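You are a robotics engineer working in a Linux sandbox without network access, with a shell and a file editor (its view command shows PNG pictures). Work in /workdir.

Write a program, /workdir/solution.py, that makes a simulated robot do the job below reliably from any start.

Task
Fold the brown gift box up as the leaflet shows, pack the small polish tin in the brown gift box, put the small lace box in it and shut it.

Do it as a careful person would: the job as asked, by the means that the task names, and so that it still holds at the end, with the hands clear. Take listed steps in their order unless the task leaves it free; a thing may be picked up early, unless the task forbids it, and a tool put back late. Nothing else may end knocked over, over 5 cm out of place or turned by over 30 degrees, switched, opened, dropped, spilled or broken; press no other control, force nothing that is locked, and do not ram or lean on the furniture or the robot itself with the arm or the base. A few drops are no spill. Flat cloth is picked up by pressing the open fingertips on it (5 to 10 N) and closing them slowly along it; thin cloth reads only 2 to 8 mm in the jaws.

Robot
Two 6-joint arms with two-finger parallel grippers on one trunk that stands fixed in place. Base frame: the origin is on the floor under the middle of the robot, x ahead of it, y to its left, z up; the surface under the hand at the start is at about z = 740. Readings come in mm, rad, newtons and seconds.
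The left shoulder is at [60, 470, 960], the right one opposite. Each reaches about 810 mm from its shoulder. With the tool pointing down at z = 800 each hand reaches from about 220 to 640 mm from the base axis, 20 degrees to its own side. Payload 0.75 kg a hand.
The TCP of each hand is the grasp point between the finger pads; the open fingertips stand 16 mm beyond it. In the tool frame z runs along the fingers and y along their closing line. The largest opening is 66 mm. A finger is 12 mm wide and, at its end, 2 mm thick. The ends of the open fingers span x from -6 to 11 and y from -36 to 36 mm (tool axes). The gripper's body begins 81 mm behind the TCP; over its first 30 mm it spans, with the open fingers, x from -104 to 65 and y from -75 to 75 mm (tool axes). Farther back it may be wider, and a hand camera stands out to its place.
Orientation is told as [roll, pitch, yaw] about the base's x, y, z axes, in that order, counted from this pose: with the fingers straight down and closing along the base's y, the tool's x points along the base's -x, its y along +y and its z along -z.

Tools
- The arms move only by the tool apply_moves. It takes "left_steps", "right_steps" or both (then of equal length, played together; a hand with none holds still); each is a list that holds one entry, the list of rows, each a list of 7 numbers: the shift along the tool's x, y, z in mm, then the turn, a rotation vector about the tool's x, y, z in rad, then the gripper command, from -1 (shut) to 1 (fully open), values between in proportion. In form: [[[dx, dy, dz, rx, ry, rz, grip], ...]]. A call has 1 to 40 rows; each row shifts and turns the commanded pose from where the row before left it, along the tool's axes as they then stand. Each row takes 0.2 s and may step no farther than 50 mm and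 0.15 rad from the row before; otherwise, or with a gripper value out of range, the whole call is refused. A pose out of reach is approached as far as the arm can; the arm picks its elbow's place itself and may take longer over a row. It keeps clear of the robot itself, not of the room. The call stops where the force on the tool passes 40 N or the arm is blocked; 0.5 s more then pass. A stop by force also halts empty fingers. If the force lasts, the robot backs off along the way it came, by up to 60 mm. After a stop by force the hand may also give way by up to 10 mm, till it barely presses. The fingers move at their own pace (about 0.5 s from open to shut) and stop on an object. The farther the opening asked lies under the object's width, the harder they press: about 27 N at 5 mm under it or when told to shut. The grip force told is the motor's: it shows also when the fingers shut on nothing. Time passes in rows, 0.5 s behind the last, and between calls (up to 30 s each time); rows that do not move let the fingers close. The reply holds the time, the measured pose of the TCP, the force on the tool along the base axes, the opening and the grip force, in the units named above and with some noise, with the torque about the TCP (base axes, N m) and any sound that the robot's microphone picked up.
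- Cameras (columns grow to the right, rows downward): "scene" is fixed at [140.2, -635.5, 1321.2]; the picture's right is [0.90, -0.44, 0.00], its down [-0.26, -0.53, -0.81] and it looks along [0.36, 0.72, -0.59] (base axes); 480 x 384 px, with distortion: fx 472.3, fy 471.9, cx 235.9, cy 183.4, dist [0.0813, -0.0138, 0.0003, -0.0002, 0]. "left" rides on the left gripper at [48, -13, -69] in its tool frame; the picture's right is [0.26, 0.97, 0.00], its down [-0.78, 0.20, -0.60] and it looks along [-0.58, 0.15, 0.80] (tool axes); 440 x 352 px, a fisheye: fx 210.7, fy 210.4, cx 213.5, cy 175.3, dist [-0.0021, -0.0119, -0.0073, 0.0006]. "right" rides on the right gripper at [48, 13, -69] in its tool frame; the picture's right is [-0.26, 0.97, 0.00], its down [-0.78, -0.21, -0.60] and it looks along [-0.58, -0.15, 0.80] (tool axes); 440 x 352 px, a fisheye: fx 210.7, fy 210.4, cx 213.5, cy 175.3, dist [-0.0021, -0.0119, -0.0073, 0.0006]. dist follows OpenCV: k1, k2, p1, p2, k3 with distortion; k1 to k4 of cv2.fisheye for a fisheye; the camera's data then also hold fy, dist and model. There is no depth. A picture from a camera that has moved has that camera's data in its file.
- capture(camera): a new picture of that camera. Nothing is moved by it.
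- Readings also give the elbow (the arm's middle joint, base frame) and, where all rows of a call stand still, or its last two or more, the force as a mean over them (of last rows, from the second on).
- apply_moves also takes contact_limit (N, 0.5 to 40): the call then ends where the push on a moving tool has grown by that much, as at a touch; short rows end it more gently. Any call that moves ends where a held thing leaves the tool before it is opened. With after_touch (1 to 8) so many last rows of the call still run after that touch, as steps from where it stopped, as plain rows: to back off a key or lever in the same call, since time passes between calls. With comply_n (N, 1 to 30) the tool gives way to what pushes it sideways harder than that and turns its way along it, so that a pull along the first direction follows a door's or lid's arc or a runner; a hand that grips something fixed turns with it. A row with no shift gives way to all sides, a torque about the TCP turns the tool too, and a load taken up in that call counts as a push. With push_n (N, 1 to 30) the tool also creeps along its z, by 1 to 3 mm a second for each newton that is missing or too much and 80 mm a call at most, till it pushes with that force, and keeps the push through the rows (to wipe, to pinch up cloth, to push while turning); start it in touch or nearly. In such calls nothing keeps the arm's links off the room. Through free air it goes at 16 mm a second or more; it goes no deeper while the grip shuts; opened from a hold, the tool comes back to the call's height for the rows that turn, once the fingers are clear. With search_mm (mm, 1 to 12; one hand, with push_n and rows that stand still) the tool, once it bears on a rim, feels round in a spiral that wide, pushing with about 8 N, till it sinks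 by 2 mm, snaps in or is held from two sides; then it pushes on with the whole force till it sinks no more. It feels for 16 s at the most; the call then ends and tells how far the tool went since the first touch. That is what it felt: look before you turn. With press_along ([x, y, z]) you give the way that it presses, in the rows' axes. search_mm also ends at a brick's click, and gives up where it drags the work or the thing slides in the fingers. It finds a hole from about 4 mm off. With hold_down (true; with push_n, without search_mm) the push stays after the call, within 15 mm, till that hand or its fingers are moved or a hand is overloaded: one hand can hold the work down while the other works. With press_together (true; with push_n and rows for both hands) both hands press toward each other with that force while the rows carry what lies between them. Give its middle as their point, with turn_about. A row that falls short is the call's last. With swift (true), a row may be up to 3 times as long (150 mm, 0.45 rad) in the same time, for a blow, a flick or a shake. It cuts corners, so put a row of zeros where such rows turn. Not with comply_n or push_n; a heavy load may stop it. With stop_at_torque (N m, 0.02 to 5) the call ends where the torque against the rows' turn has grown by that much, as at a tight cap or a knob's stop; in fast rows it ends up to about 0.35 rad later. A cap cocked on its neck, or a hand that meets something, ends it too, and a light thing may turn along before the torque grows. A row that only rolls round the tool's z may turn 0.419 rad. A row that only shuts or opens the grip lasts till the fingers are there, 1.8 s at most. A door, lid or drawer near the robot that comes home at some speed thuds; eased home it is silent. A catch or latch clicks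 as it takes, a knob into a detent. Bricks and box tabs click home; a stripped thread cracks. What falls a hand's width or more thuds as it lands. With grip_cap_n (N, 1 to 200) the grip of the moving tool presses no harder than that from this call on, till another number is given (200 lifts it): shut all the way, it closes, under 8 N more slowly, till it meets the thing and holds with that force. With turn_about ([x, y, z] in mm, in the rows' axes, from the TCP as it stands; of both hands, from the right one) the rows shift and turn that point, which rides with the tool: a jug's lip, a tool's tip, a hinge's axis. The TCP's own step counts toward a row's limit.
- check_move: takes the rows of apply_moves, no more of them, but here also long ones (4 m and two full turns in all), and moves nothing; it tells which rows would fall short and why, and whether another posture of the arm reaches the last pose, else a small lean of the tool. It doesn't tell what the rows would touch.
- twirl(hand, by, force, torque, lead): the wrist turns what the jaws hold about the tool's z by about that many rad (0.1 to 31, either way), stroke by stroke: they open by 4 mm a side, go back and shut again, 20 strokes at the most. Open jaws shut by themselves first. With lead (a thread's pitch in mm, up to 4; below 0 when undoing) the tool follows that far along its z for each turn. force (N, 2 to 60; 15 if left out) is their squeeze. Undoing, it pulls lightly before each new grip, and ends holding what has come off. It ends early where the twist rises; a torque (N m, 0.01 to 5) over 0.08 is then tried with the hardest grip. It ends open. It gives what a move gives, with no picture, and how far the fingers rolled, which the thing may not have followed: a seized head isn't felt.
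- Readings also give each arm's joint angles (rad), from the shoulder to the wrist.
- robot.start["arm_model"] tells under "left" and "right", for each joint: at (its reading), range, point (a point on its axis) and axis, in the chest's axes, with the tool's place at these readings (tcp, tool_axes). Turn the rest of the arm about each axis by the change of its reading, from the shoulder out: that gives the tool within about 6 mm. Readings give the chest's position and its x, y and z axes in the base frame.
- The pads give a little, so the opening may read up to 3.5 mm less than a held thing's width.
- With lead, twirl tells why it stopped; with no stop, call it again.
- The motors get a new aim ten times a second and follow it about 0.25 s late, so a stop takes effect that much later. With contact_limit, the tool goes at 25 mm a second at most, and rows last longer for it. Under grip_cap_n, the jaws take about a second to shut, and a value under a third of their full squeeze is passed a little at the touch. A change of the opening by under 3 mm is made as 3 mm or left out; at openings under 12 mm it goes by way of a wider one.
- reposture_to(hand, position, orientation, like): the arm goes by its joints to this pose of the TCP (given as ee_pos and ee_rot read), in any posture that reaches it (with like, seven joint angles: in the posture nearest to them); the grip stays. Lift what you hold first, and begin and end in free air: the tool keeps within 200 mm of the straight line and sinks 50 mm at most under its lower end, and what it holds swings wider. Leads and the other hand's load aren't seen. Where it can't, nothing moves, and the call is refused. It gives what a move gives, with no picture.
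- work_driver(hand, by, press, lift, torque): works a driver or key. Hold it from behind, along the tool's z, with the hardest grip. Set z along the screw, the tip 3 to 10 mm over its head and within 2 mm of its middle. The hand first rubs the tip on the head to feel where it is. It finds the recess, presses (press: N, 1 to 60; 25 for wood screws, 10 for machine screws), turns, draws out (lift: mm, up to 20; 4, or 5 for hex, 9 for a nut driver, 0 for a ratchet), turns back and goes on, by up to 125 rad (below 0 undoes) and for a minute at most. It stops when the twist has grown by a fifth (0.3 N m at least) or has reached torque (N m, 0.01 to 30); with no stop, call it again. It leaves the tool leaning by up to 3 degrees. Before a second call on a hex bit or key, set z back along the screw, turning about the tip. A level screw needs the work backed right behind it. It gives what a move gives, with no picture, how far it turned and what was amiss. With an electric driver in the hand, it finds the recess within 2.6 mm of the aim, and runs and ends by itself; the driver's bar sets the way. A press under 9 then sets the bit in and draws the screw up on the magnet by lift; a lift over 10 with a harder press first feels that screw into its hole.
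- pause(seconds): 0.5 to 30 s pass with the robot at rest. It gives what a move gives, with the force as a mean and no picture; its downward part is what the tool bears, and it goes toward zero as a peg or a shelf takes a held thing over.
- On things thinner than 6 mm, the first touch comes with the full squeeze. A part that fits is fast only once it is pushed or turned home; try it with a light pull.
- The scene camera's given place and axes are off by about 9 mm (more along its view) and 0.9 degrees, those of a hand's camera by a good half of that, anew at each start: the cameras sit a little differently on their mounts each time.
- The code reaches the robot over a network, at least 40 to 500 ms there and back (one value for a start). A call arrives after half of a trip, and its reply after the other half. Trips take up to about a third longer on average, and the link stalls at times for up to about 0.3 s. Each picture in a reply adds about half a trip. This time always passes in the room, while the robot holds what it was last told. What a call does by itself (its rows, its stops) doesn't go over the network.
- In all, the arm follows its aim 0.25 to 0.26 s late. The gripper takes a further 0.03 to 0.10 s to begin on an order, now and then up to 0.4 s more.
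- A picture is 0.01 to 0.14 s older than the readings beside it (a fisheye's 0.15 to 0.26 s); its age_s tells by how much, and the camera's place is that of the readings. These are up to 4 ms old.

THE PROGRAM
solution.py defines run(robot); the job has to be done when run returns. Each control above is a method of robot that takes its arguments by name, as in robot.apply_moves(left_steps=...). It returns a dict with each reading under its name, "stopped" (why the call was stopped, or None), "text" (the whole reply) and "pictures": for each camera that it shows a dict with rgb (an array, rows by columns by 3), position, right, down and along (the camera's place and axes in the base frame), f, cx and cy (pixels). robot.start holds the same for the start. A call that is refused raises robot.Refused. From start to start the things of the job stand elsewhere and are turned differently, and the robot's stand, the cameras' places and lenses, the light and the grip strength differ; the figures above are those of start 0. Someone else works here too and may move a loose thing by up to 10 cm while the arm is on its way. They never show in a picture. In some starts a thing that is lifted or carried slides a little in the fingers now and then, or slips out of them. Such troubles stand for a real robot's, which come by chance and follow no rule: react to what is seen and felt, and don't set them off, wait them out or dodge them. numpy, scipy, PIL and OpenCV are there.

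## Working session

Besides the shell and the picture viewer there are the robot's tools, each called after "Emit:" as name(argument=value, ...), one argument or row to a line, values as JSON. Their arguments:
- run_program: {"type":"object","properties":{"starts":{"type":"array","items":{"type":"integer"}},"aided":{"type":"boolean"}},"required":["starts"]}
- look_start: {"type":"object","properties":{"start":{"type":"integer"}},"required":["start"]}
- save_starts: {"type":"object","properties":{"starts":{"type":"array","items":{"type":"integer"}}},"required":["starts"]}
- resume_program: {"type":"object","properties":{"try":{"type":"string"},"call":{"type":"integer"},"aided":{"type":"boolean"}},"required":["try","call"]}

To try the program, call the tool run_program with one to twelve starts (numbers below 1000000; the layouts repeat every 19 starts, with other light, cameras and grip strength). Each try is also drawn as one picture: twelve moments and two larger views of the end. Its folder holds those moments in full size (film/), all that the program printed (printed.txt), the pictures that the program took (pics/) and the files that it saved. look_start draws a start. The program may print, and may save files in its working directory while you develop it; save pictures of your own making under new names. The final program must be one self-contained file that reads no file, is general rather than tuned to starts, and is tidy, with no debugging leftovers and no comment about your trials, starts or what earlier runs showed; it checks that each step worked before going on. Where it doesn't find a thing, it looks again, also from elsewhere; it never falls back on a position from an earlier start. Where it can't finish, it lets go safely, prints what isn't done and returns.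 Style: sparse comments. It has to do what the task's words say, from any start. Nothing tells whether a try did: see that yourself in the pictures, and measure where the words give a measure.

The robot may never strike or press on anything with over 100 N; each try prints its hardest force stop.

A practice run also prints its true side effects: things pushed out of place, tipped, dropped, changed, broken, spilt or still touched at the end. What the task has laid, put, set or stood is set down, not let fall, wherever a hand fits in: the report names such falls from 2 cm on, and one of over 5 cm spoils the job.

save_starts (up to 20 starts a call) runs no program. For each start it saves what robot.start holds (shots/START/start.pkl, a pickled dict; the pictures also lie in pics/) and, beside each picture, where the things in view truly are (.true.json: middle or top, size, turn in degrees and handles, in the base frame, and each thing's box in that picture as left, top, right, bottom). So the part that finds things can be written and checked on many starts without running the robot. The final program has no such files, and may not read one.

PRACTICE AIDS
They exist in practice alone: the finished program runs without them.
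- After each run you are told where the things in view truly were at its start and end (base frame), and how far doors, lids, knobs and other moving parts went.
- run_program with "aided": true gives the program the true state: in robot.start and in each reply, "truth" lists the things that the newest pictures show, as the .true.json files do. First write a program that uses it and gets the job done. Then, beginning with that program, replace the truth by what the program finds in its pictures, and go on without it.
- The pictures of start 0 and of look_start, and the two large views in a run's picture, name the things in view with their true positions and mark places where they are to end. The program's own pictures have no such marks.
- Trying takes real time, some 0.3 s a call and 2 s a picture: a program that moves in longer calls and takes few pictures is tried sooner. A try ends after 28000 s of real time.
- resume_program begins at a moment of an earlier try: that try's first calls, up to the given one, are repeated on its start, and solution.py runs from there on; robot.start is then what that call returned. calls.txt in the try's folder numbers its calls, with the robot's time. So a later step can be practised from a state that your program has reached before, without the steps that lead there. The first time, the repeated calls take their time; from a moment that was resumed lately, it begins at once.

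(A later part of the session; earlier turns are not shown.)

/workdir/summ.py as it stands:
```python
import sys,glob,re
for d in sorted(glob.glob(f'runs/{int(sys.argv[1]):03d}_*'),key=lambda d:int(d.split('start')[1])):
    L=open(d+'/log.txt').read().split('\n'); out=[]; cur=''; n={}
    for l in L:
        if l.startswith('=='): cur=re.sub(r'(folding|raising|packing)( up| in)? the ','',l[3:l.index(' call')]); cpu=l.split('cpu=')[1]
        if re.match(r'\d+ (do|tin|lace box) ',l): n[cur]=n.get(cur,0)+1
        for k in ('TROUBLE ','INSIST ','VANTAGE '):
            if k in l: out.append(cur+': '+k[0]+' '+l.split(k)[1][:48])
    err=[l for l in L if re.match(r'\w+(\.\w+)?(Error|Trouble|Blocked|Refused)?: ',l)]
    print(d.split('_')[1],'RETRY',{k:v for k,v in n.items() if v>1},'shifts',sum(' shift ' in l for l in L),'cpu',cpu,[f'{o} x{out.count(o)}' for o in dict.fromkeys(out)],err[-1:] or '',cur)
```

Emit:
run_program(
  starts=[100,101,102,104,105,106,107,108,109,110,112,113],
  aided=true,
)

```text
start 100: the program ran to its end; ended at 1575 s after 502 calls; force stops 0; side effects: none; picture: runs/070_start100/film.png
truly, at the start (base frame, mm): brown gift box middle [435.0, 24.0, 741.0], turned -176.0 degrees; small polish tin middle [440.0, 277.0, 749.0], turned -92.0 degrees; brown gift box inside top [435.0, 22.0, 743.0], turned -176.0 degrees; small lace box middle [554.0, 217.0, 749.0], turned -96.0 degrees; shoe cream jar middle [428.0, 455.0, 766.0], turned -85.0 degrees; shoe cream jar middle [513.0, 455.0, 766.0], turned -100.0 degrees; brown gift box right side middle [324.0, 16.0, 741.0], turned to -0.0 degrees (shut 90.0, open 0.0); brown gift box right back ear middle [331.0, -74.0, 741.0], turned to 0.0 degrees (shut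 90.0, open 0.0); brown gift box inner wall middle [424.0, 169.0, 741.0], turned to -0.0 degrees (shut 90.0, open 0.0); brown gift box right front ear middle [318.0, 108.0, 741.0], turned to -0.0 degrees (shut 90.0, open 0.0); shoe cream jar middle [598.0, 455.0, 766.0], turned -70.0 degrees; brown gift box right lid wing middle [348.0, -162.0, 741.0], turned to 0.0 degrees (shut 90.0, open 0.0); brown gift box wall top middle [426.0, 142.0, 741.0], turned to -0.0 degrees (shut 90.0, open 0.0); brown gift box back wall middle [441.0, -67.0, 741.0], turned to -0.0 degrees (shut 90.0, open 0.0); brown gift box front wall middle [428.0, 114.0, 741.0], turned to -0.0 degrees (shut 90.0, open 0.0); foot rest middle [453.0, 540.0, 753.0], turned 0.0 degrees
truly, at the end (base frame, mm): brown gift box right lid wing middle [352.0, 103.0, 770.0], turned to 103.1 degrees (shut 90.0, open 0.0); brown gift box right side middle [348.0, 112.0, 766.0], turned to 89.7 degrees (shut 90.0, open 0.0); brown gift box lid middle [416.0, 57.0, 788.0], turned to 93.9 degrees (shut 90.0, open 0.0); brown gift box wall top middle [455.0, 115.0, 790.0], turned to 84.9 degrees (shut 90.0, open 0.0); brown gift box back wall middle [381.0, 7.0, 766.0], turned to 87.5 degrees (shut 90.0, open 0.0); brown gift box lid flap middle [451.0, 109.0, 767.0], turned to 85.9 degrees (shut 90.0, open 0.0); brown gift box inner wall middle [453.0, 112.0, 766.0], turned to 94.2 degrees (shut 90.0, open 0.0); brown gift box front wall middle [457.0, 118.0, 766.0], turned to 89.4 degrees (shut 90.0, open 0.0); brown gift box left side middle [491.0, 14.0, 766.0], turned to 89.7 degrees (shut 90.0, open 0.0); shoe cream jar middle [428.0, 455.0, 766.0], turned -85.0 degrees; shoe cream jar middle [513.0,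 455.0, 766.0], turned -100.0 degrees
truly, parts that move: brown gift box right side turns from 90 (shut) to 0 (open) degrees: -0 at the start, -0 to 160.3 on the way, 89.7 at the end; brown gift box right back ear turns from 90 (shut) to 0 (open) degrees: 0 at the start, -76.8 to 155 on the way, 89.4 at the end; brown gift box inner wall turns from 90 (shut) to 0 (open) degrees: -0 at the start, -0 to 111 on the way, 94.2 at the end; brown gift box right front ear turns from 90 (shut) to 0 (open) degrees: -0 at the start, -76.8 to 153.5 on the way, 89.6 at the end; brown gift box right lid wing turns from 90 (shut) to 0 (open) degrees: 0 at the start, 0 to 172 on the way, 103.1 at the end; brown gift box wall top turns from 90 (shut) to 0 (open) degrees: -0 at the start, -0 to 97.7 on the way, 84.9 at the end; brown gift box back wall turns from 90 (shut) to 0 (open) degrees: -0 at the start, -1.7 to 90.6 on the way, 87.5 at the end; brown gift box front wall turns from 90 (shut) to 0 (open) degrees: -0 at the start, -0 to 90.6 on the way, 89.4 at the end
carry: the lace box is not in the jaws

start 101: the program ran to its end; ended at 1368 s after 411 calls; force stops 0; side effects: none; picture: runs/070_start101/film.png
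truly, at the start (base frame, mm): brown gift box middle [440.0, 1.0, 741.0], turned 143.0 degrees; small polish tin middle [395.0, 284.0, 749.0], turned -99.0 degrees; brown gift box inside top [439.0, 0.0, 743.0], turned 143.0 degrees; small lace box middle [555.0, 215.0, 749.0], turned -98.0 degrees; shoe cream jar middle [428.0, 405.0, 766.0], turned -85.0 degrees; shoe cream jar middle [513.0, 405.0, 766.0], turned -100.0 degrees; brown gift box right front ear middle [407.0, 141.0, 741.0], turned to -0.0 degrees (shut 90.0, open 0.0); foot rest middle [453.0, 490.0, 753.0], turned 0.0 degrees; brown gift box right back ear middle [298.0, -5.0, 741.0], turned to 0.0 degrees (shut 90.0, open 0.0); brown gift box right lid wing middle [253.0, -83.0, 741.0], turned to 0.0 degrees (shut 90.0, open 0.0); shoe cream jar middle [598.0, 405.0, 766.0], turned -70.0 degrees; brown gift box back wall middle [386.0, -72.0, 741.0], turned to -0.0 degrees (shut 90.0, open 0.0); brown gift box right side middle [352.0, 67.0, 741.0], turned to 0.0 degrees (shut 90.0, open 0.0); brown gift box lid middle [335.0, -140.0, 741.0], turned to -0.0 degrees (shut 90.0, open 0.0); brown gift box inner wall middle [527.0, 117.0, 741.0], turned to -0.0 degrees (shut 90.0, open 0.0); brown gift box wall top middle [511.0, 96.0, 741.0], turned to -0.0 degrees (shut 90.0, open 0.0)
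truly, at the end (base frame, mm): brown gift box right side middle [361.0, 108.0, 766.0], turned to 91.4 degrees (shut 90.0, open 0.0); brown gift box lid middle [427.0, 53.0, 788.0], turned to 94.2 degrees (shut 90.0, open 0.0); brown gift box back wall middle [392.0, 3.0, 766.0], turned to 87.6 degrees (shut 90.0, open 0.0); brown gift box wall top middle [468.0, 110.0, 790.0], turned to 86.9 degrees (shut 90.0, open 0.0); brown gift box inner wall middle [466.0, 107.0, 766.0], turned to 92.3 degrees (shut 90.0, open 0.0); brown gift box left side middle [502.0, 8.0, 766.0], turned to 89.5 degrees (shut 90.0, open 0.0); shoe cream jar middle [428.0, 405.0, 766.0], turned -85.0 degrees; shoe cream jar middle [513.0, 405.0, 766.0], turned -100.0 degrees; foot rest middle [453.0, 490.0, 753.0], turned 0.0 degrees; shoe cream jar middle [598.0, 405.0, 766.0], turned -70.0 degrees
truly, parts that move: brown gift box right front ear turns from 90 (shut) to 0 (open) degrees: -0 at the start, -72.5 to 152.5 on the way, 89.6 at the end; brown gift box right back ear turns from 90 (shut) to 0 (open) degrees: 0 at the start, -72.4 to 154.6 on the way, 89.8 at the end; brown gift box right lid wing turns from 90 (shut) to 0 (open) degrees: 0 at the start, 0 to 166.1 on the way, 99.2 at the end; brown gift box back wall turns from 90 (shut) to 0 (open) degrees: -0 at the start, -2.1 to 90.6 on the way, 87.6 at the end; brown gift box right side turns from 90 (shut) to 0 (open) degrees: 0 at the start, 0 to 158.9 on the way, 91.4 at the end; brown gift box lid turns from 90 (shut) to 0 (open) degrees: -0 at the start, -0.1 to 94.2 on the way, 94.2 at the end; brown gift box inner wall turns from 90 (shut) to 0 (open) degrees: -0 at the start, -0 to 110.8 on the way, 92.3 at the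 end; brown gift box wall top turns from 90 (shut) to 0 (open) degrees: -0 at the start, -0 to 97.5 on the way, 86.9 at the end

start 102: the program ran to its end; ended at 1588 s after 470 calls; force stops 0; side effects: none; picture: runs/070_start102/film.png
truly, at the start (base frame, mm): brown gift box middle [437.0, 40.0, 741.0], turned -157.0 degrees; small polish tin middle [378.0, 273.0, 749.0], turned -73.0 degrees; brown gift box inside top [438.0, 39.0, 743.0], turned -157.0 degrees; small lace box middle [566.0, 232.0, 749.0], turned -99.0 degrees; shoe cream jar middle [463.0, 455.0, 766.0], turned -100.0 degrees; brown gift box inner wall middle [381.0, 174.0, 741.0], turned to -0.0 degrees (shut 90.0, open 0.0); shoe cream jar middle [378.0, 455.0, 766.0], turned -85.0 degrees; brown gift box left front ear middle [503.0, 168.0, 741.0], turned to -0.0 degrees (shut 90.0, open 0.0); brown gift box wall top middle [391.0, 149.0, 741.0], turned to -0.0 degrees (shut 90.0, open 0.0); shoe cream jar middle [548.0, 455.0, 766.0], turned -70.0 degrees; brown gift box front wall middle [402.0, 124.0, 741.0], turned to -0.0 degrees (shut 90.0, open 0.0); brown gift box right side middle [335.0, -3.0, 741.0], turned to 0.0 degrees (shut 90.0, open 0.0); brown gift box right front ear middle [299.0, 82.0, 741.0], turned to -0.0 degrees (shut 90.0, open 0.0); brown gift box right back ear middle [370.0, -86.0, 741.0], turned to 0.0 degrees (shut 90.0, open 0.0); brown gift box left side middle [539.0, 83.0, 741.0], turned to 0.0 degrees (shut 90.0, open 0.0); foot rest middle [403.0, 540.0, 753.0], turned 0.0 degrees
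truly, at the end (base frame, mm): brown gift box right lid wing middle [341.0, 106.0, 770.0], turned to 98.6 degrees (shut 90.0, open 0.0); brown gift box right side middle [338.0, 114.0, 766.0], turned to 89.6 degrees (shut 90.0, open 0.0); brown gift box wall top middle [445.0, 118.0, 790.0], turned to 87.6 degrees (shut 90.0, open 0.0); brown gift box lid middle [406.0, 60.0, 788.0], turned to 94.2 degrees (shut 90.0, open 0.0); brown gift box back wall middle [372.0, 9.0, 766.0], turned to 87.5 degrees (shut 90.0, open 0.0); brown gift box inner wall middle [443.0, 115.0, 766.0], turned to 91.5 degrees (shut 90.0, open 0.0); brown gift box front wall middle [447.0, 121.0, 766.0], turned to 89.4 degrees (shut 90.0, open 0.0); brown gift box left lid wing middle [472.0, 18.0, 770.0], turned to 102.4 degrees (shut 90.0, open 0.0); brown gift box left side middle [481.0, 18.0, 766.0], turned to 90.4 degrees (shut 90.0, open 0.0); shoe cream jar middle [378.0, 455.0, 766.0], turned -85.0 degrees; shoe cream jar middle [463.0, 455.0, 766.0], turned -100.0 degrees; shoe cream jar middle [548.0, 455.0, 766.0], turned -70.0 degrees; foot rest middle [403.0, 540.0, 753.0], turned 0.0 degrees
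truly, parts that move: brown gift box inner wall turns from 90 (shut) to 0 (open) degrees: -0 at the start, -0 to 109.1 on the way, 91.5 at the end; brown gift box left front ear turns from 90 (shut) to 0 (open) degrees: -0 at the start, -46.4 to 154.4 on the way, 89.6 at the end; brown gift box wall top turns from 90 (shut) to 0 (open) degrees: -0 at the start, -0 to 97.1 on the way, 87.6 at the end; brown gift box front wall turns from 90 (shut) to 0 (open) degrees: -0 at the start, -0 to 90.6 on the way, 89.4 at the end; brown gift box right side turns from 90 (shut) to 0 (open) degrees: 0 at the start, 0 to 159.2 on the way, 89.6 at the end; brown gift box right front ear turns from 90 (shut) to 0 (open) degrees: -0 at the start, -73.6 to 156.3 on the way, 89.6 at the end; brown gift box right back ear turns from 90 (shut) to 0 (open) degrees: 0 at the start, -73.5 to 155.3 on the way, 89.4 at the end; brown gift box left side turns from 90 (shut) to 0 (open) degrees: 0 at the start, 0 to 151.1 on the way, 90.4 at the end
carry: the tin is not in the jaws

start 104: the program ran to its end; ended at 1429 s after 442 calls; force stops 0; side effects: none; picture: runs/070_start104/film.png
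truly, at the start (base frame, mm): brown gift box middle [385.0, 43.0, 741.0], turned -169.0 degrees; small polish tin middle [360.0, 317.0, 749.0], turned -43.0 degrees; brown gift box inside top [385.0, 42.0, 743.0], turned -169.0 degrees; small lace box middle [488.0, 260.0, 749.0], turned -112.0 degrees; brown gift box right side middle [276.0, 21.0, 741.0], turned to 0.0 degrees (shut 90.0, open 0.0); brown gift box right back ear middle [294.0, -67.0, 741.0], turned to 0.0 degrees (shut 90.0, open 0.0); brown gift box back wall middle [403.0, -46.0, 741.0], turned to -0.0 degrees (shut 90.0, open 0.0); brown gift box right front ear middle [258.0, 112.0, 741.0], turned to -0.0 degrees (shut 90.0, open 0.0); brown gift box right lid wing middle [323.0, -152.0, 741.0], turned to 0.0 degrees (shut 90.0, open 0.0); brown gift box front wall middle [367.0, 132.0, 741.0], turned to -0.0 degrees (shut 90.0, open 0.0); brown gift box lid middle [420.0, -129.0, 741.0], turned to -0.0 degrees (shut 90.0, open 0.0); brown gift box wall top middle [361.0, 159.0, 741.0], turned to -0.0 degrees (shut 90.0, open 0.0); shoe cream jar middle [378.0, 455.0, 766.0], turned -85.0 degrees; brown gift box inner wall middle [356.0, 186.0, 741.0], turned to 0.0 degrees (shut 90.0, open 0.0); brown gift box left side middle [493.0, 65.0, 741.0], turned to 0.0 degrees (shut 90.0, open 0.0); shoe cream jar middle [463.0, 455.0, 766.0], turned -100.0 degrees
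truly, at the end (base frame, mm): brown gift box right side middle [344.0, 115.0, 766.0], turned to 89.8 degrees (shut 90.0, open 0.0); brown gift box right lid wing middle [347.0, 107.0, 769.0], turned to 99.6 degrees (shut 90.0, open 0.0); brown gift box back wall middle [377.0, 10.0, 766.0], turned to 87.6 degrees (shut 90.0, open 0.0); brown gift box lid middle [411.0, 60.0, 786.0], turned to 95.1 degrees (shut 90.0, open 0.0); brown gift box wall top middle [451.0, 118.0, 790.0], turned to 87.0 degrees (shut 90.0, open 0.0); brown gift box inner wall middle [449.0, 115.0, 766.0], turned to 92.2 degrees (shut 90.0, open 0.0); brown gift box lid flap middle [447.0, 111.0, 764.0], turned to 84.5 degrees (shut 90.0, open 0.0); brown gift box front wall middle [453.0, 121.0, 766.0], turned to 89.4 degrees (shut 90.0, open 0.0); brown gift box left side middle [486.0, 16.0, 766.0], turned to 90.0 degrees (shut 90.0, open 0.0); shoe cream jar middle [378.0, 455.0, 766.0], turned -85.0 degrees; shoe cream jar middle [463.0, 455.0, 766.0], turned -100.0 degrees; shoe cream jar middle [548.0, 455.0, 766.0], turned -70.0 degrees; leaflet middle [705.0, 89.0, 873.0], turned -92.0 degrees; foot rest middle [403.0, 540.0, 753.0], turned 0.0 degrees
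truly, parts that move: brown gift box right side turns from 90 (shut) to 0 (open) degrees: 0 at the start, 0 to 160.6 on the way, 89.8 at the end; brown gift box right back ear turns from 90 (shut) to 0 (open) degrees: 0 at the start, -77.7 to 155.3 on the way, 89.4 at the end; brown gift box back wall turns from 90 (shut) to 0 (open) degrees: -0 at the start, -1.7 to 90.6 on the way, 87.6 at the end; brown gift box right front ear turns from 90 (shut) to 0 (open) degrees: -0 at the start, -77.8 to 155.7 on the way, 89.6 at the end; brown gift box right lid wing turns from 90 (shut) to 0 (open) degrees: 0 at the start, 0 to 167 on the way, 99.6 at the end; brown gift box front wall turns from 90 (shut) to 0 (open) degrees: -0 at the start, -0 to 90.6 on the way, 89.4 at the end; brown gift box lid turns from 90 (shut) to 0 (open) degrees: -0 at the start, -0 to 95.1 on the way, 95.1 at the end; brown gift box wall top turns from 90 (shut) to 0 (open) degrees: -0 at the start, -0 to 97.7 on the way, 87 at the end

start 105: the program ran to its end; ended at 1518 s after 458 calls; force stops 1, the hardest at 40 N; side effects: none; picture: runs/070_start105/film.png
truly, at the start (base frame, mm): brown gift box middle [430.0, 29.0, 741.0], turned -166.0 degrees; small polish tin middle [361.0, 319.0, 749.0], turned -104.0 degrees; brown gift box inside top [431.0, 27.0, 743.0], turned -166.0 degrees; small lace box middle [478.0, 315.0, 749.0], turned -120.0 degrees; shoe cream jar middle [463.0, 455.0, 766.0], turned -100.0 degrees; shoe cream jar middle [378.0, 455.0, 766.0], turned -85.0 degrees; brown gift box right back ear middle [345.0, -86.0, 741.0], turned to 0.0 degrees (shut 90.0, open 0.0); brown gift box right side middle [323.0, 2.0, 741.0],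 turned to 0.0 degrees (shut 90.0, open 0.0); shoe cream jar middle [548.0, 455.0, 766.0], turned -70.0 degrees; brown gift box back wall middle [453.0, -59.0, 741.0], turned to -0.0 degrees (shut 90.0, open 0.0); foot rest middle [403.0, 540.0, 753.0], turned 0.0 degrees; brown gift box right lid wing middle [377.0, -169.0, 741.0], turned to 0.0 degrees (shut 90.0, open 0.0); brown gift box right front ear middle [301.0, 91.0, 741.0], turned to -0.0 degrees (shut 90.0, open 0.0); brown gift box lid middle [474.0, -142.0, 741.0], turned to -0.0 degrees (shut 90.0, open 0.0); thumb nut middle [528.0, 540.0, 747.0], turned 0.0 degrees; brown gift box front wall middle [408.0, 117.0, 741.0], turned to -0.0 degrees (shut 90.0, open 0.0)
truly, at the end (base frame, mm): brown gift box right lid wing middle [357.0, 98.0, 771.0], turned to 99.6 degrees (shut 90.0, open 0.0); brown gift box right side middle [354.0, 106.0, 766.0], turned to 89.6 degrees (shut 90.0, open 0.0); brown gift box lid middle [421.0, 51.0, 789.0], turned to 92.9 degrees (shut 90.0, open 0.0); brown gift box wall top middle [461.0, 109.0, 790.0], turned to 87.5 degrees (shut 90.0, open 0.0); brown gift box back wall middle [386.0, 1.0, 766.0], turned to 87.5 degrees (shut 90.0, open 0.0); brown gift box inner wall middle [459.0, 106.0, 766.0], turned to 91.6 degrees (shut 90.0, open 0.0); brown gift box front wall middle [463.0, 112.0, 766.0], turned to 89.4 degrees (shut 90.0, open 0.0); brown gift box left side middle [496.0, 7.0, 766.0], turned to 90.2 degrees (shut 90.0, open 0.0); shoe cream jar middle [378.0, 455.0, 766.0], turned -85.0 degrees; shoe cream jar middle [463.0, 455.0, 766.0], turned -100.0 degrees; shoe cream jar middle [548.0, 455.0, 766.0], turned -70.0 degrees; foot rest middle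 [403.0, 540.0, 753.0], turned 0.0 degrees
truly, parts that move: brown gift box right back ear turns from 90 (shut) to 0 (open) degrees: 0 at the start, -74.2 to 154.5 on the way, 89.4 at the end; brown gift box right side turns from 90 (shut) to 0 (open) degrees: 0 at the start, 0 to 159.5 on the way, 89.6 at the end; brown gift box back wall turns from 90 (shut) to 0 (open) degrees: -0 at the start, -1.8 to 90.6 on the way, 87.5 at the end; brown gift box right lid wing turns from 90 (shut) to 0 (open) degrees: 0 at the start, 0 to 167.2 on the way, 99.6 at the end; brown gift box right front ear turns from 90 (shut) to 0 (open) degrees: -0 at the start, -74.3 to 155.7 on the way, 89.6 at the end; brown gift box lid turns from 90 (shut) to 0 (open) degrees: -0 at the start, -0.1 to 92.9 on the way, 92.9 at the end; brown gift box front wall turns from 90 (shut) to 0 (open) degrees: -0 at the start, -0 to 90.5 on the way, 89.4 at the end; brown gift box wall top turns from 90 (shut) to 0 (open) degrees: -0 at the start, -0 to 97.8 on the way, 87.5 at the end
roll: stopped in row 1 (right hand): the force on the tool passed its limit at 40 N (the readings are from after the stop); the commanded pose is now the measured one

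start 106: the program ran to its end; ended at 1406 s after 422 calls; force stops 0; side effects: none; picture: runs/070_start106/film.png
truly, at the start (base frame, mm): brown gift box middle [445.0, 28.0, 741.0], turned 153.0 degrees; small polish tin middle [405.0, 280.0, 749.0], turned -75.0 degrees; brown gift box inside top [444.0, 26.0, 743.0], turned 153.0 degrees; small lace box middle [537.0, 282.0, 749.0], turned -76.0 degrees; shoe cream jar middle [428.0, 405.0, 766.0], turned -85.0 degrees; brown gift box right front ear middle [389.0, 161.0, 741.0], turned to -0.0 degrees (shut 90.0, open 0.0); shoe cream jar middle [513.0, 405.0, 766.0], turned -100.0 degrees; brown gift box inner wall middle [511.0, 157.0, 741.0], turned to -0.0 degrees (shut 90.0, open 0.0); brown gift box wall top middle [499.0, 133.0, 741.0], turned to -0.0 degrees (shut 90.0, open 0.0); brown gift box right back ear middle [305.0, -2.0, 741.0], turned to 0.0 degrees (shut 90.0, open 0.0); brown gift box front wall middle [486.0, 109.0, 741.0], turned to -0.0 degrees (shut 90.0, open 0.0); brown gift box right lid wing middle [274.0, -86.0, 741.0], turned to 0.0 degrees (shut 90.0, open 0.0); brown gift box right side middle [346.0, 79.0, 741.0], turned to -0.0 degrees (shut 90.0, open 0.0); foot rest middle [453.0, 490.0, 753.0], turned 0.0 degrees; brown gift box back wall middle [403.0, -53.0, 741.0], turned to -0.0 degrees (shut 90.0, open 0.0); shoe cream jar middle [598.0, 405.0, 766.0], turned -70.0 degrees
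truly, at the end (base frame, mm): brown gift box right side middle [343.0, 104.0, 766.0], turned to 89.8 degrees (shut 90.0, open 0.0); brown gift box right lid wing middle [348.0, 96.0, 769.0], turned to 99.4 degrees (shut 90.0, open 0.0); brown gift box wall top middle [449.0, 125.0, 790.0], turned to 88.0 degrees (shut 90.0, open 0.0); brown gift box lid middle [419.0, 61.0, 787.0], turned to 95.0 degrees (shut 90.0, open 0.0); brown gift box back wall middle [393.0, 6.0, 766.0], turned to 87.6 degrees (shut 90.0, open 0.0); brown gift box inner wall middle [447.0, 121.0, 766.0], turned to 91.2 degrees (shut 90.0, open 0.0); brown gift box front wall middle [450.0, 128.0, 766.0], turned to 89.4 degrees (shut 90.0, open 0.0); brown gift box lid flap middle [445.0, 117.0, 764.0], turned to 84.7 degrees (shut 90.0, open 0.0); brown gift box left side middle [500.0, 30.0, 766.0], turned to 90.2 degrees (shut 90.0, open 0.0); shoe cream jar middle [428.0, 405.0, 766.0], turned -85.0 degrees; shoe cream jar middle [513.0, 405.0, 766.0], turned -100.0 degrees; foot rest middle [453.0, 490.0, 753.0], turned 0.0 degrees; shoe cream jar middle [598.0, 405.0, 766.0], turned -70.0 degrees
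truly, parts that move: brown gift box right front ear turns from 90 (shut) to 0 (open) degrees: -0 at the start, -70.5 to 155.3 on the way, 89.6 at the end; brown gift box inner wall turns from 90 (shut) to 0 (open) degrees: -0 at the start, -0 to 109.2 on the way, 91.2 at the end; brown gift box wall top turns from 90 (shut) to 0 (open) degrees: -0 at the start, -0 to 97.8 on the way, 88 at the end; brown gift box right back ear turns from 90 (shut) to 0 (open) degrees: 0 at the start, -70.5 to 155.2 on the way, 89.5 at the end; brown gift box front wall turns from 90 (shut) to 0 (open) degrees: -0 at the start, -0 to 90.6 on the way, 89.4 at the end; brown gift box right lid wing turns from 90 (shut) to 0 (open) degrees: 0 at the start, 0 to 167 on the way, 99.4 at the end; brown gift box right side turns from 90 (shut) to 0 (open) degrees: -0 at the start, -0 to 158.3 on the way, 89.8 at the end; brown gift box back wall turns from 90 (shut) to 0 (open) degrees: -0 at the start, -2.4 to 90.6 on the way, 87.6 at the end

start 107: the program ran to its end; ended at 1630 s after 436 calls; force stops 0; side effects: none; picture: runs/070_start107/film.png
truly, at the start (base frame, mm): brown gift box middle [385.0, 47.0, 741.0], turned -164.0 degrees; small polish tin middle [379.0, 316.0, 749.0], turned -85.0 degrees; brown gift box inside top [386.0, 45.0, 743.0], turned -164.0 degrees; small lace box middle [499.0, 287.0, 749.0], turned -61.0 degrees; brown gift box right back ear middle [304.0, -71.0, 741.0], turned to 0.0 degrees (shut 90.0, open 0.0); brown gift box back wall middle [410.0, -40.0, 741.0], turned to -0.0 degrees (shut 90.0, open 0.0); brown gift box right side middle [279.0, 16.0, 741.0], turned to 0.0 degrees (shut 90.0, open 0.0);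 brown gift box right lid wing middle [339.0, -153.0, 741.0], turned to 0.0 degrees (shut 90.0, open 0.0); brown gift box lid middle [434.0, -123.0, 741.0], turned to -0.0 degrees (shut 90.0, open 0.0); shoe cream jar middle [378.0, 455.0, 766.0], turned -85.0 degrees; brown gift box left back ear middle [516.0, -9.0, 741.0], turned to 0.0 degrees (shut 90.0, open 0.0); brown gift box right front ear middle [253.0, 105.0, 741.0], turned to -0.0 degrees (shut 90.0, open 0.0); brown gift box front wall middle [360.0, 134.0, 741.0], turned to -0.0 degrees (shut 90.0, open 0.0); brown gift box left side middle [491.0, 78.0, 741.0], turned to 0.0 degrees (shut 90.0, open 0.0); shoe cream jar middle [463.0, 455.0, 766.0], turned -100.0 degrees; brown gift box left lid wing middle [531.0, -97.0, 741.0], turned to 0.0 degrees (shut 90.0, open 0.0)
truly, at the end (base frame, mm): brown gift box right side middle [343.0, 105.0, 766.0], turned to 90.9 degrees (shut 90.0, open 0.0); brown gift box back wall middle [375.0, 0.0, 766.0], turned to 87.6 degrees (shut 90.0, open 0.0); brown gift box wall top middle [450.0, 107.0, 790.0], turned to 88.3 degrees (shut 90.0, open 0.0); brown gift box lid middle [410.0, 49.0, 787.0], turned to 95.0 degrees (shut 90.0, open 0.0); brown gift box inner wall middle [448.0, 104.0, 766.0], turned to 90.9 degrees (shut 90.0, open 0.0); brown gift box front wall middle [452.0, 110.0, 766.0], turned to 89.4 degrees (shut 90.0, open 0.0); brown gift box left lid wing middle [475.0, 6.0, 769.0], turned to 102.7 degrees (shut 90.0, open 0.0); brown gift box left side middle [485.0, 6.0, 766.0], turned to 90.1 degrees (shut 90.0, open 0.0); shoe cream jar middle [378.0, 455.0, 766.0], turned -85.0 degrees; shoe cream jar middle [463.0, 455.0, 766.0],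 turned -100.0 degrees; shoe cream jar middle [548.0, 455.0, 766.0], turned -70.0 degrees
truly, parts that move: brown gift box right back ear turns from 90 (shut) to 0 (open) degrees: 0 at the start, -74.6 to 154.2 on the way, 89.5 at the end; brown gift box back wall turns from 90 (shut) to 0 (open) degrees: -0 at the start, -1.8 to 90.6 on the way, 87.6 at the end; brown gift box right side turns from 90 (shut) to 0 (open) degrees: 0 at the start, 0 to 159.6 on the way, 90.9 at the end; brown gift box right lid wing turns from 90 (shut) to 0 (open) degrees: 0 at the start, 0 to 170.1 on the way, 101.5 at the end; brown gift box lid turns from 90 (shut) to 0 (open) degrees: -0 at the start, -0.1 to 95 on the way, 95 at the end; brown gift box left back ear turns from 90 (shut) to 0 (open) degrees: 0 at the start, -61.5 to 152.9 on the way, 89.4 at the end; brown gift box right front ear turns from 90 (shut) to 0 (open) degrees: -0 at the start, -74.6 to 156.1 on the way, 89.6 at the end; brown gift box front wall turns from 90 (shut) to 0 (open) degrees: -0 at the start, -0 to 90.6 on the way, 89.4 at the end

start 108: the program ran to its end; ended at 1426 s after 445 calls; force stops 0; side effects: none; picture: runs/070_start108/film.png
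truly, at the start (base frame, mm): brown gift box middle [486.0, 26.0, 741.0], turned -179.0 degrees; small polish tin middle [333.0, 327.0, 749.0], turned -91.0 degrees; brown gift box inside top [486.0, 25.0, 743.0], turned -179.0 degrees; small lace box middle [501.0, 317.0, 749.0], turned -102.0 degrees; brown gift box right side middle [376.0, 25.0, 741.0], turned to 0.0 degrees (shut 90.0, open 0.0); brown gift box right back ear middle [377.0, -65.0, 741.0], turned to 0.0 degrees (shut 90.0, open 0.0); brown gift box right front ear middle [375.0, 118.0, 741.0], turned to -0.0 degrees (shut 90.0, open 0.0); brown gift box back wall middle [487.0, -64.0, 741.0], turned to -0.0 degrees (shut 90.0, open 0.0); brown gift box right lid wing middle [388.0, -154.0, 741.0], turned to 0.0 degrees (shut 90.0, open 0.0); brown gift box front wall middle [485.0, 117.0, 741.0], turned to -0.0 degrees (shut 90.0, open 0.0); brown gift box lid middle [488.0, -150.0, 741.0], turned to -0.0 degrees (shut 90.0, open 0.0); brown gift box wall top middle [485.0, 145.0, 741.0], turned to -0.0 degrees (shut 90.0, open 0.0); shoe cream jar middle [378.0, 455.0, 766.0], turned -85.0 degrees; brown gift box inner wall middle [485.0, 171.0, 741.0], turned to -0.0 degrees (shut 90.0, open 0.0); shoe cream jar middle [463.0, 455.0, 766.0], turned -100.0 degrees; brown gift box left side middle [597.0, 28.0, 741.0], turned to 0.0 degrees (shut 90.0, open 0.0)
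truly, at the end (base frame, mm): brown gift box right lid wing middle [342.0, 102.0, 770.0], turned to 101.2 degrees (shut 90.0, open 0.0); brown gift box right side middle [338.0, 110.0, 766.0], turned to 91.2 degrees (shut 90.0, open 0.0); brown gift box back wall middle [372.0, 6.0, 766.0], turned to 87.5 degrees (shut 90.0, open 0.0); brown gift box wall top middle [445.0, 114.0, 790.0], turned to 89.3 degrees (shut 90.0, open 0.0); brown gift box lid middle [406.0, 56.0, 788.0], turned to 94.0 degrees (shut 90.0, open 0.0); brown gift box lid flap middle [440.0, 108.0, 766.0], turned to 85.6 degrees (shut 90.0, open 0.0); brown gift box inner wall middle [443.0, 111.0, 766.0], turned to 89.9 degrees (shut 90.0, open 0.0); brown gift box front wall middle [447.0, 117.0, 766.0], turned to 89.4 degrees (shut 90.0, open 0.0); brown gift box left side middle [482.0, 13.0, 766.0], turned to 89.5 degrees (shut 90.0, open 0.0); shoe cream jar middle [378.0, 455.0, 766.0], turned -85.0 degrees; shoe cream jar middle [463.0, 455.0, 766.0], turned -100.0 degrees; shoe cream jar middle [548.0, 455.0, 766.0], turned -70.0 degrees; foot rest middle [403.0, 540.0, 753.0], turned 0.0 degrees
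truly, parts that move: brown gift box right side turns from 90 (shut) to 0 (open) degrees: 0 at the start, 0 to 160.1 on the way, 91.2 at the end; brown gift box right back ear turns from 90 (shut) to 0 (open) degrees: 0 at the start, -76.4 to 154.4 on the way, 89.5 at the end; brown gift box right front ear turns from 90 (shut) to 0 (open) degrees: -0 at the start, -76.4 to 154.8 on the way, 89.6 at the end; brown gift box back wall turns from 90 (shut) to 0 (open) degrees: -0 at the start, -1.9 to 90.6 on the way, 87.5 at the end; brown gift box right lid wing turns from 90 (shut) to 0 (open) degrees: 0 at the start, 0 to 169.5 on the way, 101.2 at the end; brown gift box front wall turns from 90 (shut) to 0 (open) degrees: -0 at the start, -0 to 90.6 on the way, 89.4 at the end; brown gift box lid turns from 90 (shut) to 0 (open) degrees: -0 at the start, -0.1 to 94 on the way, 94 at the end; brown gift box wall top turns from 90 (shut) to 0 (open) degrees: -0 at the start, -0 to 97.2 on the way, 89.3 at the end

start 109: the program ran to its end; ended at 1437 s after 448 calls; force stops 0; side effects: none; picture: runs/070_start109/film.png
truly, at the start (base frame, mm): brown gift box middle [400.0, 22.0, 741.0], turned 156.0 degrees; small polish tin middle [379.0, 288.0, 749.0], turned -45.0 degrees; brown gift box inside top [400.0, 20.0, 743.0], turned 156.0 degrees; small lace box middle [524.0, 310.0, 749.0], turned -80.0 degrees; shoe cream jar middle [463.0, 455.0, 766.0], turned -100.0 degrees; shoe cream jar middle [378.0, 455.0, 766.0], turned -85.0 degrees; shoe cream jar middle [548.0, 455.0, 766.0], turned -70.0 degrees; brown gift box inner wall middle [460.0, 154.0, 741.0], turned to -0.0 degrees (shut 90.0, open 0.0); brown gift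 box right back ear middle [263.0, -15.0, 741.0], turned to 0.0 degrees (shut 90.0, open 0.0); foot rest middle [403.0, 540.0, 753.0], turned 0.0 degrees; brown gift box right front ear middle [337.0, 151.0, 741.0], turned to -0.0 degrees (shut 90.0, open 0.0); brown gift box wall top middle [449.0, 129.0, 741.0], turned to -0.0 degrees (shut 90.0, open 0.0); brown gift box right side middle [299.0, 67.0, 741.0], turned to -0.0 degrees (shut 90.0, open 0.0); brown gift box back wall middle [363.0, -61.0, 741.0], turned to -0.0 degrees (shut 90.0, open 0.0); thumb nut middle [528.0, 540.0, 747.0], turned 0.0 degrees; brown gift box front wall middle [437.0, 104.0, 741.0], turned to -0.0 degrees (shut 90.0, open 0.0)
truly, at the end (base frame, mm): brown gift box middle [412.0, 53.0, 741.0], turned 145.0 degrees; brown gift box right lid wing middle [345.0, 94.0, 770.0], turned to 99.7 degrees (shut 90.0, open 0.0); brown gift box right side middle [341.0, 102.0, 766.0], turned to 91.0 degrees (shut 90.0, open 0.0); brown gift box lid middle [408.0, 47.0, 788.0], turned to 94.0 degrees (shut 90.0, open 0.0); brown gift box back wall middle [373.0, -3.0, 766.0], turned to 87.5 degrees (shut 90.0, open 0.0); brown gift box wall top middle [448.0, 104.0, 790.0], turned to 89.5 degrees (shut 90.0, open 0.0); brown gift box inner wall middle [446.0, 101.0, 766.0], turned to 89.7 degrees (shut 90.0, open 0.0); brown gift box left side middle [482.0, 3.0, 766.0], turned to 90.0 degrees (shut 90.0, open 0.0); shoe cream jar middle [378.0, 455.0, 766.0], turned -85.0 degrees; shoe cream jar middle [463.0, 455.0, 766.0], turned -100.0 degrees; shoe cream jar middle [548.0, 455.0, 766.0], turned -70.0 degrees
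truly, parts that move: brown gift box inner wall turns from 90 (shut) to 0 (open) degrees: -0 at the start, -0 to 110.4 on the way, 89.7 at the end; brown gift box right back ear turns from 90 (shut) to 0 (open) degrees: 0 at the start, -76.2 to 155.1 on the way, 89.5 at the end; brown gift box right front ear turns from 90 (shut) to 0 (open) degrees: -0 at the start, -76.3 to 154.9 on the way, 89.6 at the end; brown gift box wall top turns from 90 (shut) to 0 (open) degrees: -0 at the start, -0 to 97.1 on the way, 89.5 at the end; brown gift box right side turns from 90 (shut) to 0 (open) degrees: -0 at the start, -0 to 160.1 on the way, 91 at the end; brown gift box back wall turns from 90 (shut) to 0 (open) degrees: -0 at the start, -1.6 to 90.6 on the way, 87.5 at the end; brown gift box front wall turns from 90 (shut) to 0 (open) degrees: -0 at the start, -0 to 90.5 on the way, 89.4 at the end; brown gift box right lid wing turns from 90 (shut) to 0 (open) degrees: 0 at the start, 0 to 167.3 on the way, 99.7 at the end

start 110: the program ran to its end; ended at 1534 s after 438 calls; force stops 0; side effects: none; picture: runs/070_start110/film.png
truly, at the start (base frame, mm): brown gift box middle [468.0, 44.0, 741.0], turned 164.0 degrees; small polish tin middle [379.0, 289.0, 749.0], turned -85.0 degrees; brown gift box inside top [468.0, 43.0, 743.0], turned 164.0 degrees; small lace box middle [497.0, 310.0, 749.0], turned -95.0 degrees; shoe cream jar middle [378.0, 455.0, 766.0], turned -85.0 degrees; shoe cream jar middle [463.0, 455.0, 766.0], turned -100.0 degrees; foot rest middle [403.0, 540.0, 753.0], turned 0.0 degrees; shoe cream jar middle [548.0, 455.0, 766.0], turned -70.0 degrees; thumb nut middle [528.0, 540.0, 747.0], turned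 0.0 degrees; brown gift box right front ear middle [388.0, 164.0, 741.0], turned to -0.0 degrees (shut 90.0, open 0.0); top rail middle [463.0, 630.0, 751.0], turned 0.0 degrees; thumb nut middle [588.0, 540.0, 747.0], turned 0.0 degrees; brown gift box inner wall middle [509.0, 184.0, 741.0], turned to -0.0 degrees (shut 90.0, open 0.0); brown gift box wall top middle [502.0, 158.0, 741.0], turned to -0.0 degrees (shut 90.0, open 0.0); brown gift box front wall middle [494.0, 132.0, 741.0], turned to -0.0 degrees (shut 90.0, open 0.0); brown gift box right side middle [362.0, 76.0, 741.0], turned to 0.0 degrees (shut 90.0, open 0.0)
truly, at the end (base frame, mm): brown gift box right lid wing middle [348.0, 110.0, 771.0], turned to 101.7 degrees (shut 90.0, open 0.0); brown gift box right side middle [343.0, 118.0, 766.0], turned to 89.4 degrees (shut 90.0, open 0.0); brown gift box lid middle [411.0, 63.0, 789.0], turned to 93.2 degrees (shut 90.0, open 0.0); brown gift box wall top middle [451.0, 121.0, 790.0], turned to 86.4 degrees (shut 90.0, open 0.0); brown gift box back wall middle [376.0, 13.0, 766.0], turned to 87.5 degrees (shut 90.0, open 0.0); brown gift box inner wall middle [449.0, 118.0, 766.0], turned to 92.7 degrees (shut 90.0, open 0.0); brown gift box left side middle [486.0, 19.0, 766.0], turned to 89.3 degrees (shut 90.0, open 0.0); shoe cream jar middle [378.0, 455.0, 766.0], turned -85.0 degrees; shoe cream jar middle [463.0, 455.0, 766.0], turned -100.0 degrees; shoe cream jar middle [548.0, 455.0, 766.0], turned -70.0 degrees; foot rest middle [403.0, 540.0, 753.0], turned 0.0 degrees
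truly, parts that move: brown gift box right front ear turns from 90 (shut) to 0 (open) degrees: -0 at the start, -69.2 to 156.7 on the way, 89.6 at the end; brown gift box inner wall turns from 90 (shut) to 0 (open) degrees: -0 at the start, -0 to 110 on the way, 92.7 at the end; brown gift box wall top turns from 90 (shut) to 0 (open) degrees: -0 at the start, -0 to 97.2 on the way, 86.4 at the end; brown gift box front wall turns from 90 (shut) to 0 (open) degrees: -0 at the start, -0.2 to 90.6 on the way, 89.4 at the end; brown gift box right side turns from 90 (shut) to 0 (open) degrees: 0 at the start, 0 to 157.8 on the way, 89.4 at the end; brown gift box right back ear turns from 90 (shut) to 0 (open) degrees: 0 at the start, -69.1 to 154.9 on the way, 89.4 at the end; brown gift box back wall turns from 90 (shut) to 0 (open) degrees: -0 at the start, -1.7 to 90.6 on the way, 87.5 at the end; brown gift box left front ear turns from 90 (shut) to 0 (open) degrees: -0 at the start, -19.4 to 154 on the way, 89.6 at the end

start 112: the program ran to its end; ended at 1428 s after 434 calls; force stops 0; side effects: none; picture: runs/070_start112/film.png
truly, at the start (base frame, mm): brown gift box middle [373.0, 41.0, 741.0], turned 172.0 degrees; small polish tin middle [352.0, 292.0, 749.0], turned -102.0 degrees; brown gift box inside top [372.0, 39.0, 743.0], turned 172.0 degrees; small lace box middle [564.0, 259.0, 749.0], turned -104.0 degrees; shoe cream jar middle [378.0, 455.0, 766.0], turned -85.0 degrees; shoe cream jar middle [463.0, 455.0, 766.0], turned -100.0 degrees; shoe cream jar middle [548.0, 455.0, 766.0], turned -70.0 degrees; foot rest middle [403.0, 540.0, 753.0], turned 0.0 degrees; brown gift box inner wall middle [393.0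, 184.0, 741.0], turned to -0.0 degrees (shut 90.0, open 0.0); thumb nut middle [528.0, 540.0, 747.0], turned 0.0 degrees; brown gift box right back ear middle [251.0, -33.0, 741.0], turned to 0.0 degrees (shut 90.0, open 0.0); brown gift box wall top middle [389.0, 158.0, 741.0], turned to -0.0 degrees (shut 90.0, open 0.0); brown gift box right side middle [263.0, 56.0, 741.0], turned to -0.0 degrees (shut 90.0, open 0.0); brown gift box back wall middle [360.0, -49.0, 741.0], turned to -0.0 degrees (shut 90.0, open 0.0); brown gift box right lid wing middle [249.0, -123.0, 741.0], turned to 0.0 degrees (shut 90.0, open 0.0); brown gift box front wall middle [385.0, 131.0, 741.0], turned to -0.0 degrees (shut 90.0, open 0.0)
truly, at the end (base frame, mm): brown gift box middle [413.0, 60.0, 741.0], turned 145.0 degrees; brown gift box right lid wing middle [345.0, 102.0, 770.0], turned to 99.0 degrees (shut 90.0, open 0.0); brown gift box right side middle [342.0, 109.0, 766.0], turned to 90.9 degrees (shut 90.0, open 0.0); brown gift box back wall middle [374.0, 4.0, 766.0], turned to 87.5 degrees (shut 90.0, open 0.0); brown gift box wall top middle [449.0, 111.0, 790.0], turned to 88.3 degrees (shut 90.0, open 0.0); brown gift box lid middle [409.0, 54.0, 788.0], turned to 93.9 degrees (shut 90.0, open 0.0); brown gift box inner wall middle [447.0, 108.0, 766.0], turned to 90.9 degrees (shut 90.0, open 0.0); brown gift box front wall middle [451.0, 114.0, 766.0], turned to 89.4 degrees (shut 90.0, open 0.0); brown gift box left side middle [483.0, 10.0, 766.0], turned to 90.3 degrees (shut 90.0, open 0.0); shoe cream jar middle [378.0, 455.0, 766.0], turned -85.0 degrees; shoe cream jar middle [463.0, 455.0, 766.0], turned -100.0 degrees; shoe cream jar middle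 [548.0, 455.0, 766.0], turned -70.0 degrees; foot rest middle [403.0, 540.0, 753.0], turned 0.0 degrees
truly, parts that move: brown gift box inner wall turns from 90 (shut) to 0 (open) degrees: -0 at the start, -0 to 112.3 on the way, 90.9 at the end; brown gift box right back ear turns from 90 (shut) to 0 (open) degrees: 0 at the start, -69.2 to 154.1 on the way, 89.5 at the end; brown gift box wall top turns from 90 (shut) to 0 (open) degrees: -0 at the start, -0 to 97.8 on the way, 88.3 at the end; brown gift box right side turns from 90 (shut) to 0 (open) degrees: -0 at the start, -0 to 157.9 on the way, 90.9 at the end; brown gift box back wall turns from 90 (shut) to 0 (open) degrees: -0 at the start, -1.7 to 90.6 on the way, 87.5 at the end; brown gift box right lid wing turns from 90 (shut) to 0 (open) degrees: 0 at the start, 0 to 166 on the way, 99 at the end; brown gift box front wall turns from 90 (shut) to 0 (open) degrees: -0 at the start, -0 to 90.6 on the way, 89.4 at the end; brown gift box left front ear turns from 90 (shut) to 0 (open) degrees: -0 at the start, -44 to 154.2 on the way, 89.6 at the end

start 113: the program ran to its end; ended at 2235 s after 700 calls; force stops 0; side effects: none; picture: runs/070_start113/film.png
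truly, at the start (base frame, mm): brown gift box middle [473.0, 57.0, 741.0], turned -172.0 degrees; small polish tin middle [339.0, 291.0, 749.0], turned -99.0 degrees; brown gift box inside top [473.0, 56.0, 743.0], turned -172.0 degrees; small lace box middle [448.0, 306.0, 749.0], turned -81.0 degrees; shoe cream jar middle [378.0, 455.0, 766.0], turned -85.0 degrees; shoe cream jar middle [463.0, 455.0, 766.0], turned -100.0 degrees; shoe cream jar middle [548.0, 455.0, 766.0], turned -70.0 degrees; foot rest middle [403.0, 540.0, 753.0], turned 0.0 degrees; brown gift box inner wall middle [453.0, 201.0, 741.0], turned to -0.0 degrees (shut 90.0, open 0.0); thumb nut middle [528.0, 540.0, 747.0], turned 0.0 degrees; brown gift box wall top middle [457.0, 174.0, 741.0], turned to -0.0 degrees (shut 90.0, open 0.0); thumb nut middle [588.0, 540.0, 747.0], turned 0.0 degrees; brown gift box front wall middle [461.0, 147.0, 741.0], turned to -0.0 degrees (shut 90.0, open 0.0); brown gift box right front ear middle [351.0, 134.0, 741.0], turned to -0.0 degrees (shut 90.0, open 0.0); top rail middle [463.0, 630.0, 751.0], turned 0.0 degrees; brown gift box left front ear middle [570.0, 164.0, 741.0], turned to -0.0 degrees (shut 90.0, open 0.0)
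truly, at the end (base frame, mm): brown gift box middle [385.0, 44.0, 741.0], turned 145.0 degrees; small polish tin middle [357.0, 79.0, 752.0], turned -98.0 degrees; brown gift box lid flap middle [345.0, -12.0, 907.0], turned to -71.1 degrees (shut 90.0, open 0.0); brown gift box right lid wing middle [287.0, 43.0, 834.0], turned to 97.8 degrees (shut 90.0, open 0.0); brown gift box lid middle [341.0, -17.0, 837.0], turned to 58.2 degrees (shut 90.0, open 0.0); brown gift box left lid wing middle [416.0, -48.0, 834.0], turned to 100.8 degrees (shut 90.0, open 0.0); brown gift box right side middle [315.0, 94.0, 766.0], turned to 91.6 degrees (shut 90.0, open 0.0); brown gift box back wall middle [338.0, -22.0, 761.0], turned to 51.9 degrees (shut 90.0, open 0.0); brown gift box wall top middle [421.0, 96.0, 790.0], turned to 85.9 degrees (shut 90.0, open 0.0); brown gift box right back ear middle [300.0, 26.0, 765.0], turned to 89.0 degrees (shut 90.0, open 0.0); brown gift box left back ear middle [396.0, -42.0, 765.0], turned to 89.3 degrees (shut 90.0, open 0.0); brown gift box inner wall middle [419.0, 93.0, 766.0], turned to 93.2 degrees (shut 90.0, open 0.0); brown gift box front wall middle [423.0, 99.0, 766.0], turned to 89.4 degrees (shut 90.0, open 0.0); brown gift box left side middle [455.0, -6.0, 766.0], turned to 91.6 degrees (shut 90.0, open 0.0); shoe cream jar middle [378.0, 455.0, 766.0], turned -85.0 degrees; shoe cream jar middle [463.0, 455.0, 766.0], turned -100.0 degrees
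truly, parts that move: brown gift box inner wall turns from 90 (shut) to 0 (open) degrees: -0 at the start, -0 to 111.8 on the way, 93.2 at the end; brown gift box wall top turns from 90 (shut) to 0 (open) degrees: -0 at the start, -0 to 97.9 on the way, 85.9 at the end; brown gift box front wall turns from 90 (shut) to 0 (open) degrees: -0 at the start, -0 to 90.6 on the way, 89.4 at the end; brown gift box right front ear turns from 90 (shut) to 0 (open) degrees: -0 at the start, -71.6 to 156 on the way, 89.6 at the end; brown gift box left front ear turns from 90 (shut) to 0 (open) degrees: -0 at the start, -26.7 to 156.4 on the way, 89.6 at the end; brown gift box right side turns from 90 (shut) to 0 (open) degrees: 0 at the start, 0 to 158.6 on the way, 91.6 at the end; brown gift box left side turns from 90 (shut) to 0 (open) degrees: 0 at the start, 0 to 145.7 on the way, 91.6 at the end; brown gift box back wall turns from 90 (shut) to 0 (open) degrees: -0 at the start, -1.9 to 90.6 on the way, 51.9 at the end
shutting the box: it did not take; once more
```

```bash
cd /workdir; cp -r src old/src_run70; python3 summ.py 70 | cut -c1-400
```

```text
start100 RETRY {'right lid wing': 2, 'lace box': 2, 'shutting the box': 2} shifts 6 cpu 234 ['lace box: T the lace box is not in the jaws Le[ 3 -2 -5] |  x1']  end
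start101 RETRY {} shifts 3 cpu 203 []  end
start102 RETRY {'tin': 2} shifts 7 cpu 236 ['tin: T the tin is not in the jaws |  x1']  end
start104 RETRY {} shifts 6 cpu 225 []  end
start105 RETRY {} shifts 6 cpu 243 ['rolling the inner wall over: T stopped in row 1 (right hand): the force on the  x1']  end
start106 RETRY {} shifts 4 cpu 206 []  end
start107 RETRY {} shifts 6 cpu 214 []  end
start108 RETRY {} shifts 6 cpu 234 []  end
start109 RETRY {} shifts 6 cpu 220 []  end
start110 RETRY {} shifts 6 cpu 222 []  end
start112 RETRY {} shifts 6 cpu 199 []  end
start113 RETRY {'shutting the box': 8} shifts 7 cpu 189 ['shutting the box: I it did not take Le[ 5 -4 -8] Re[ 3  3 -2] |  x1'] ['dev.Trouble: it did not take'] shutting the box
```

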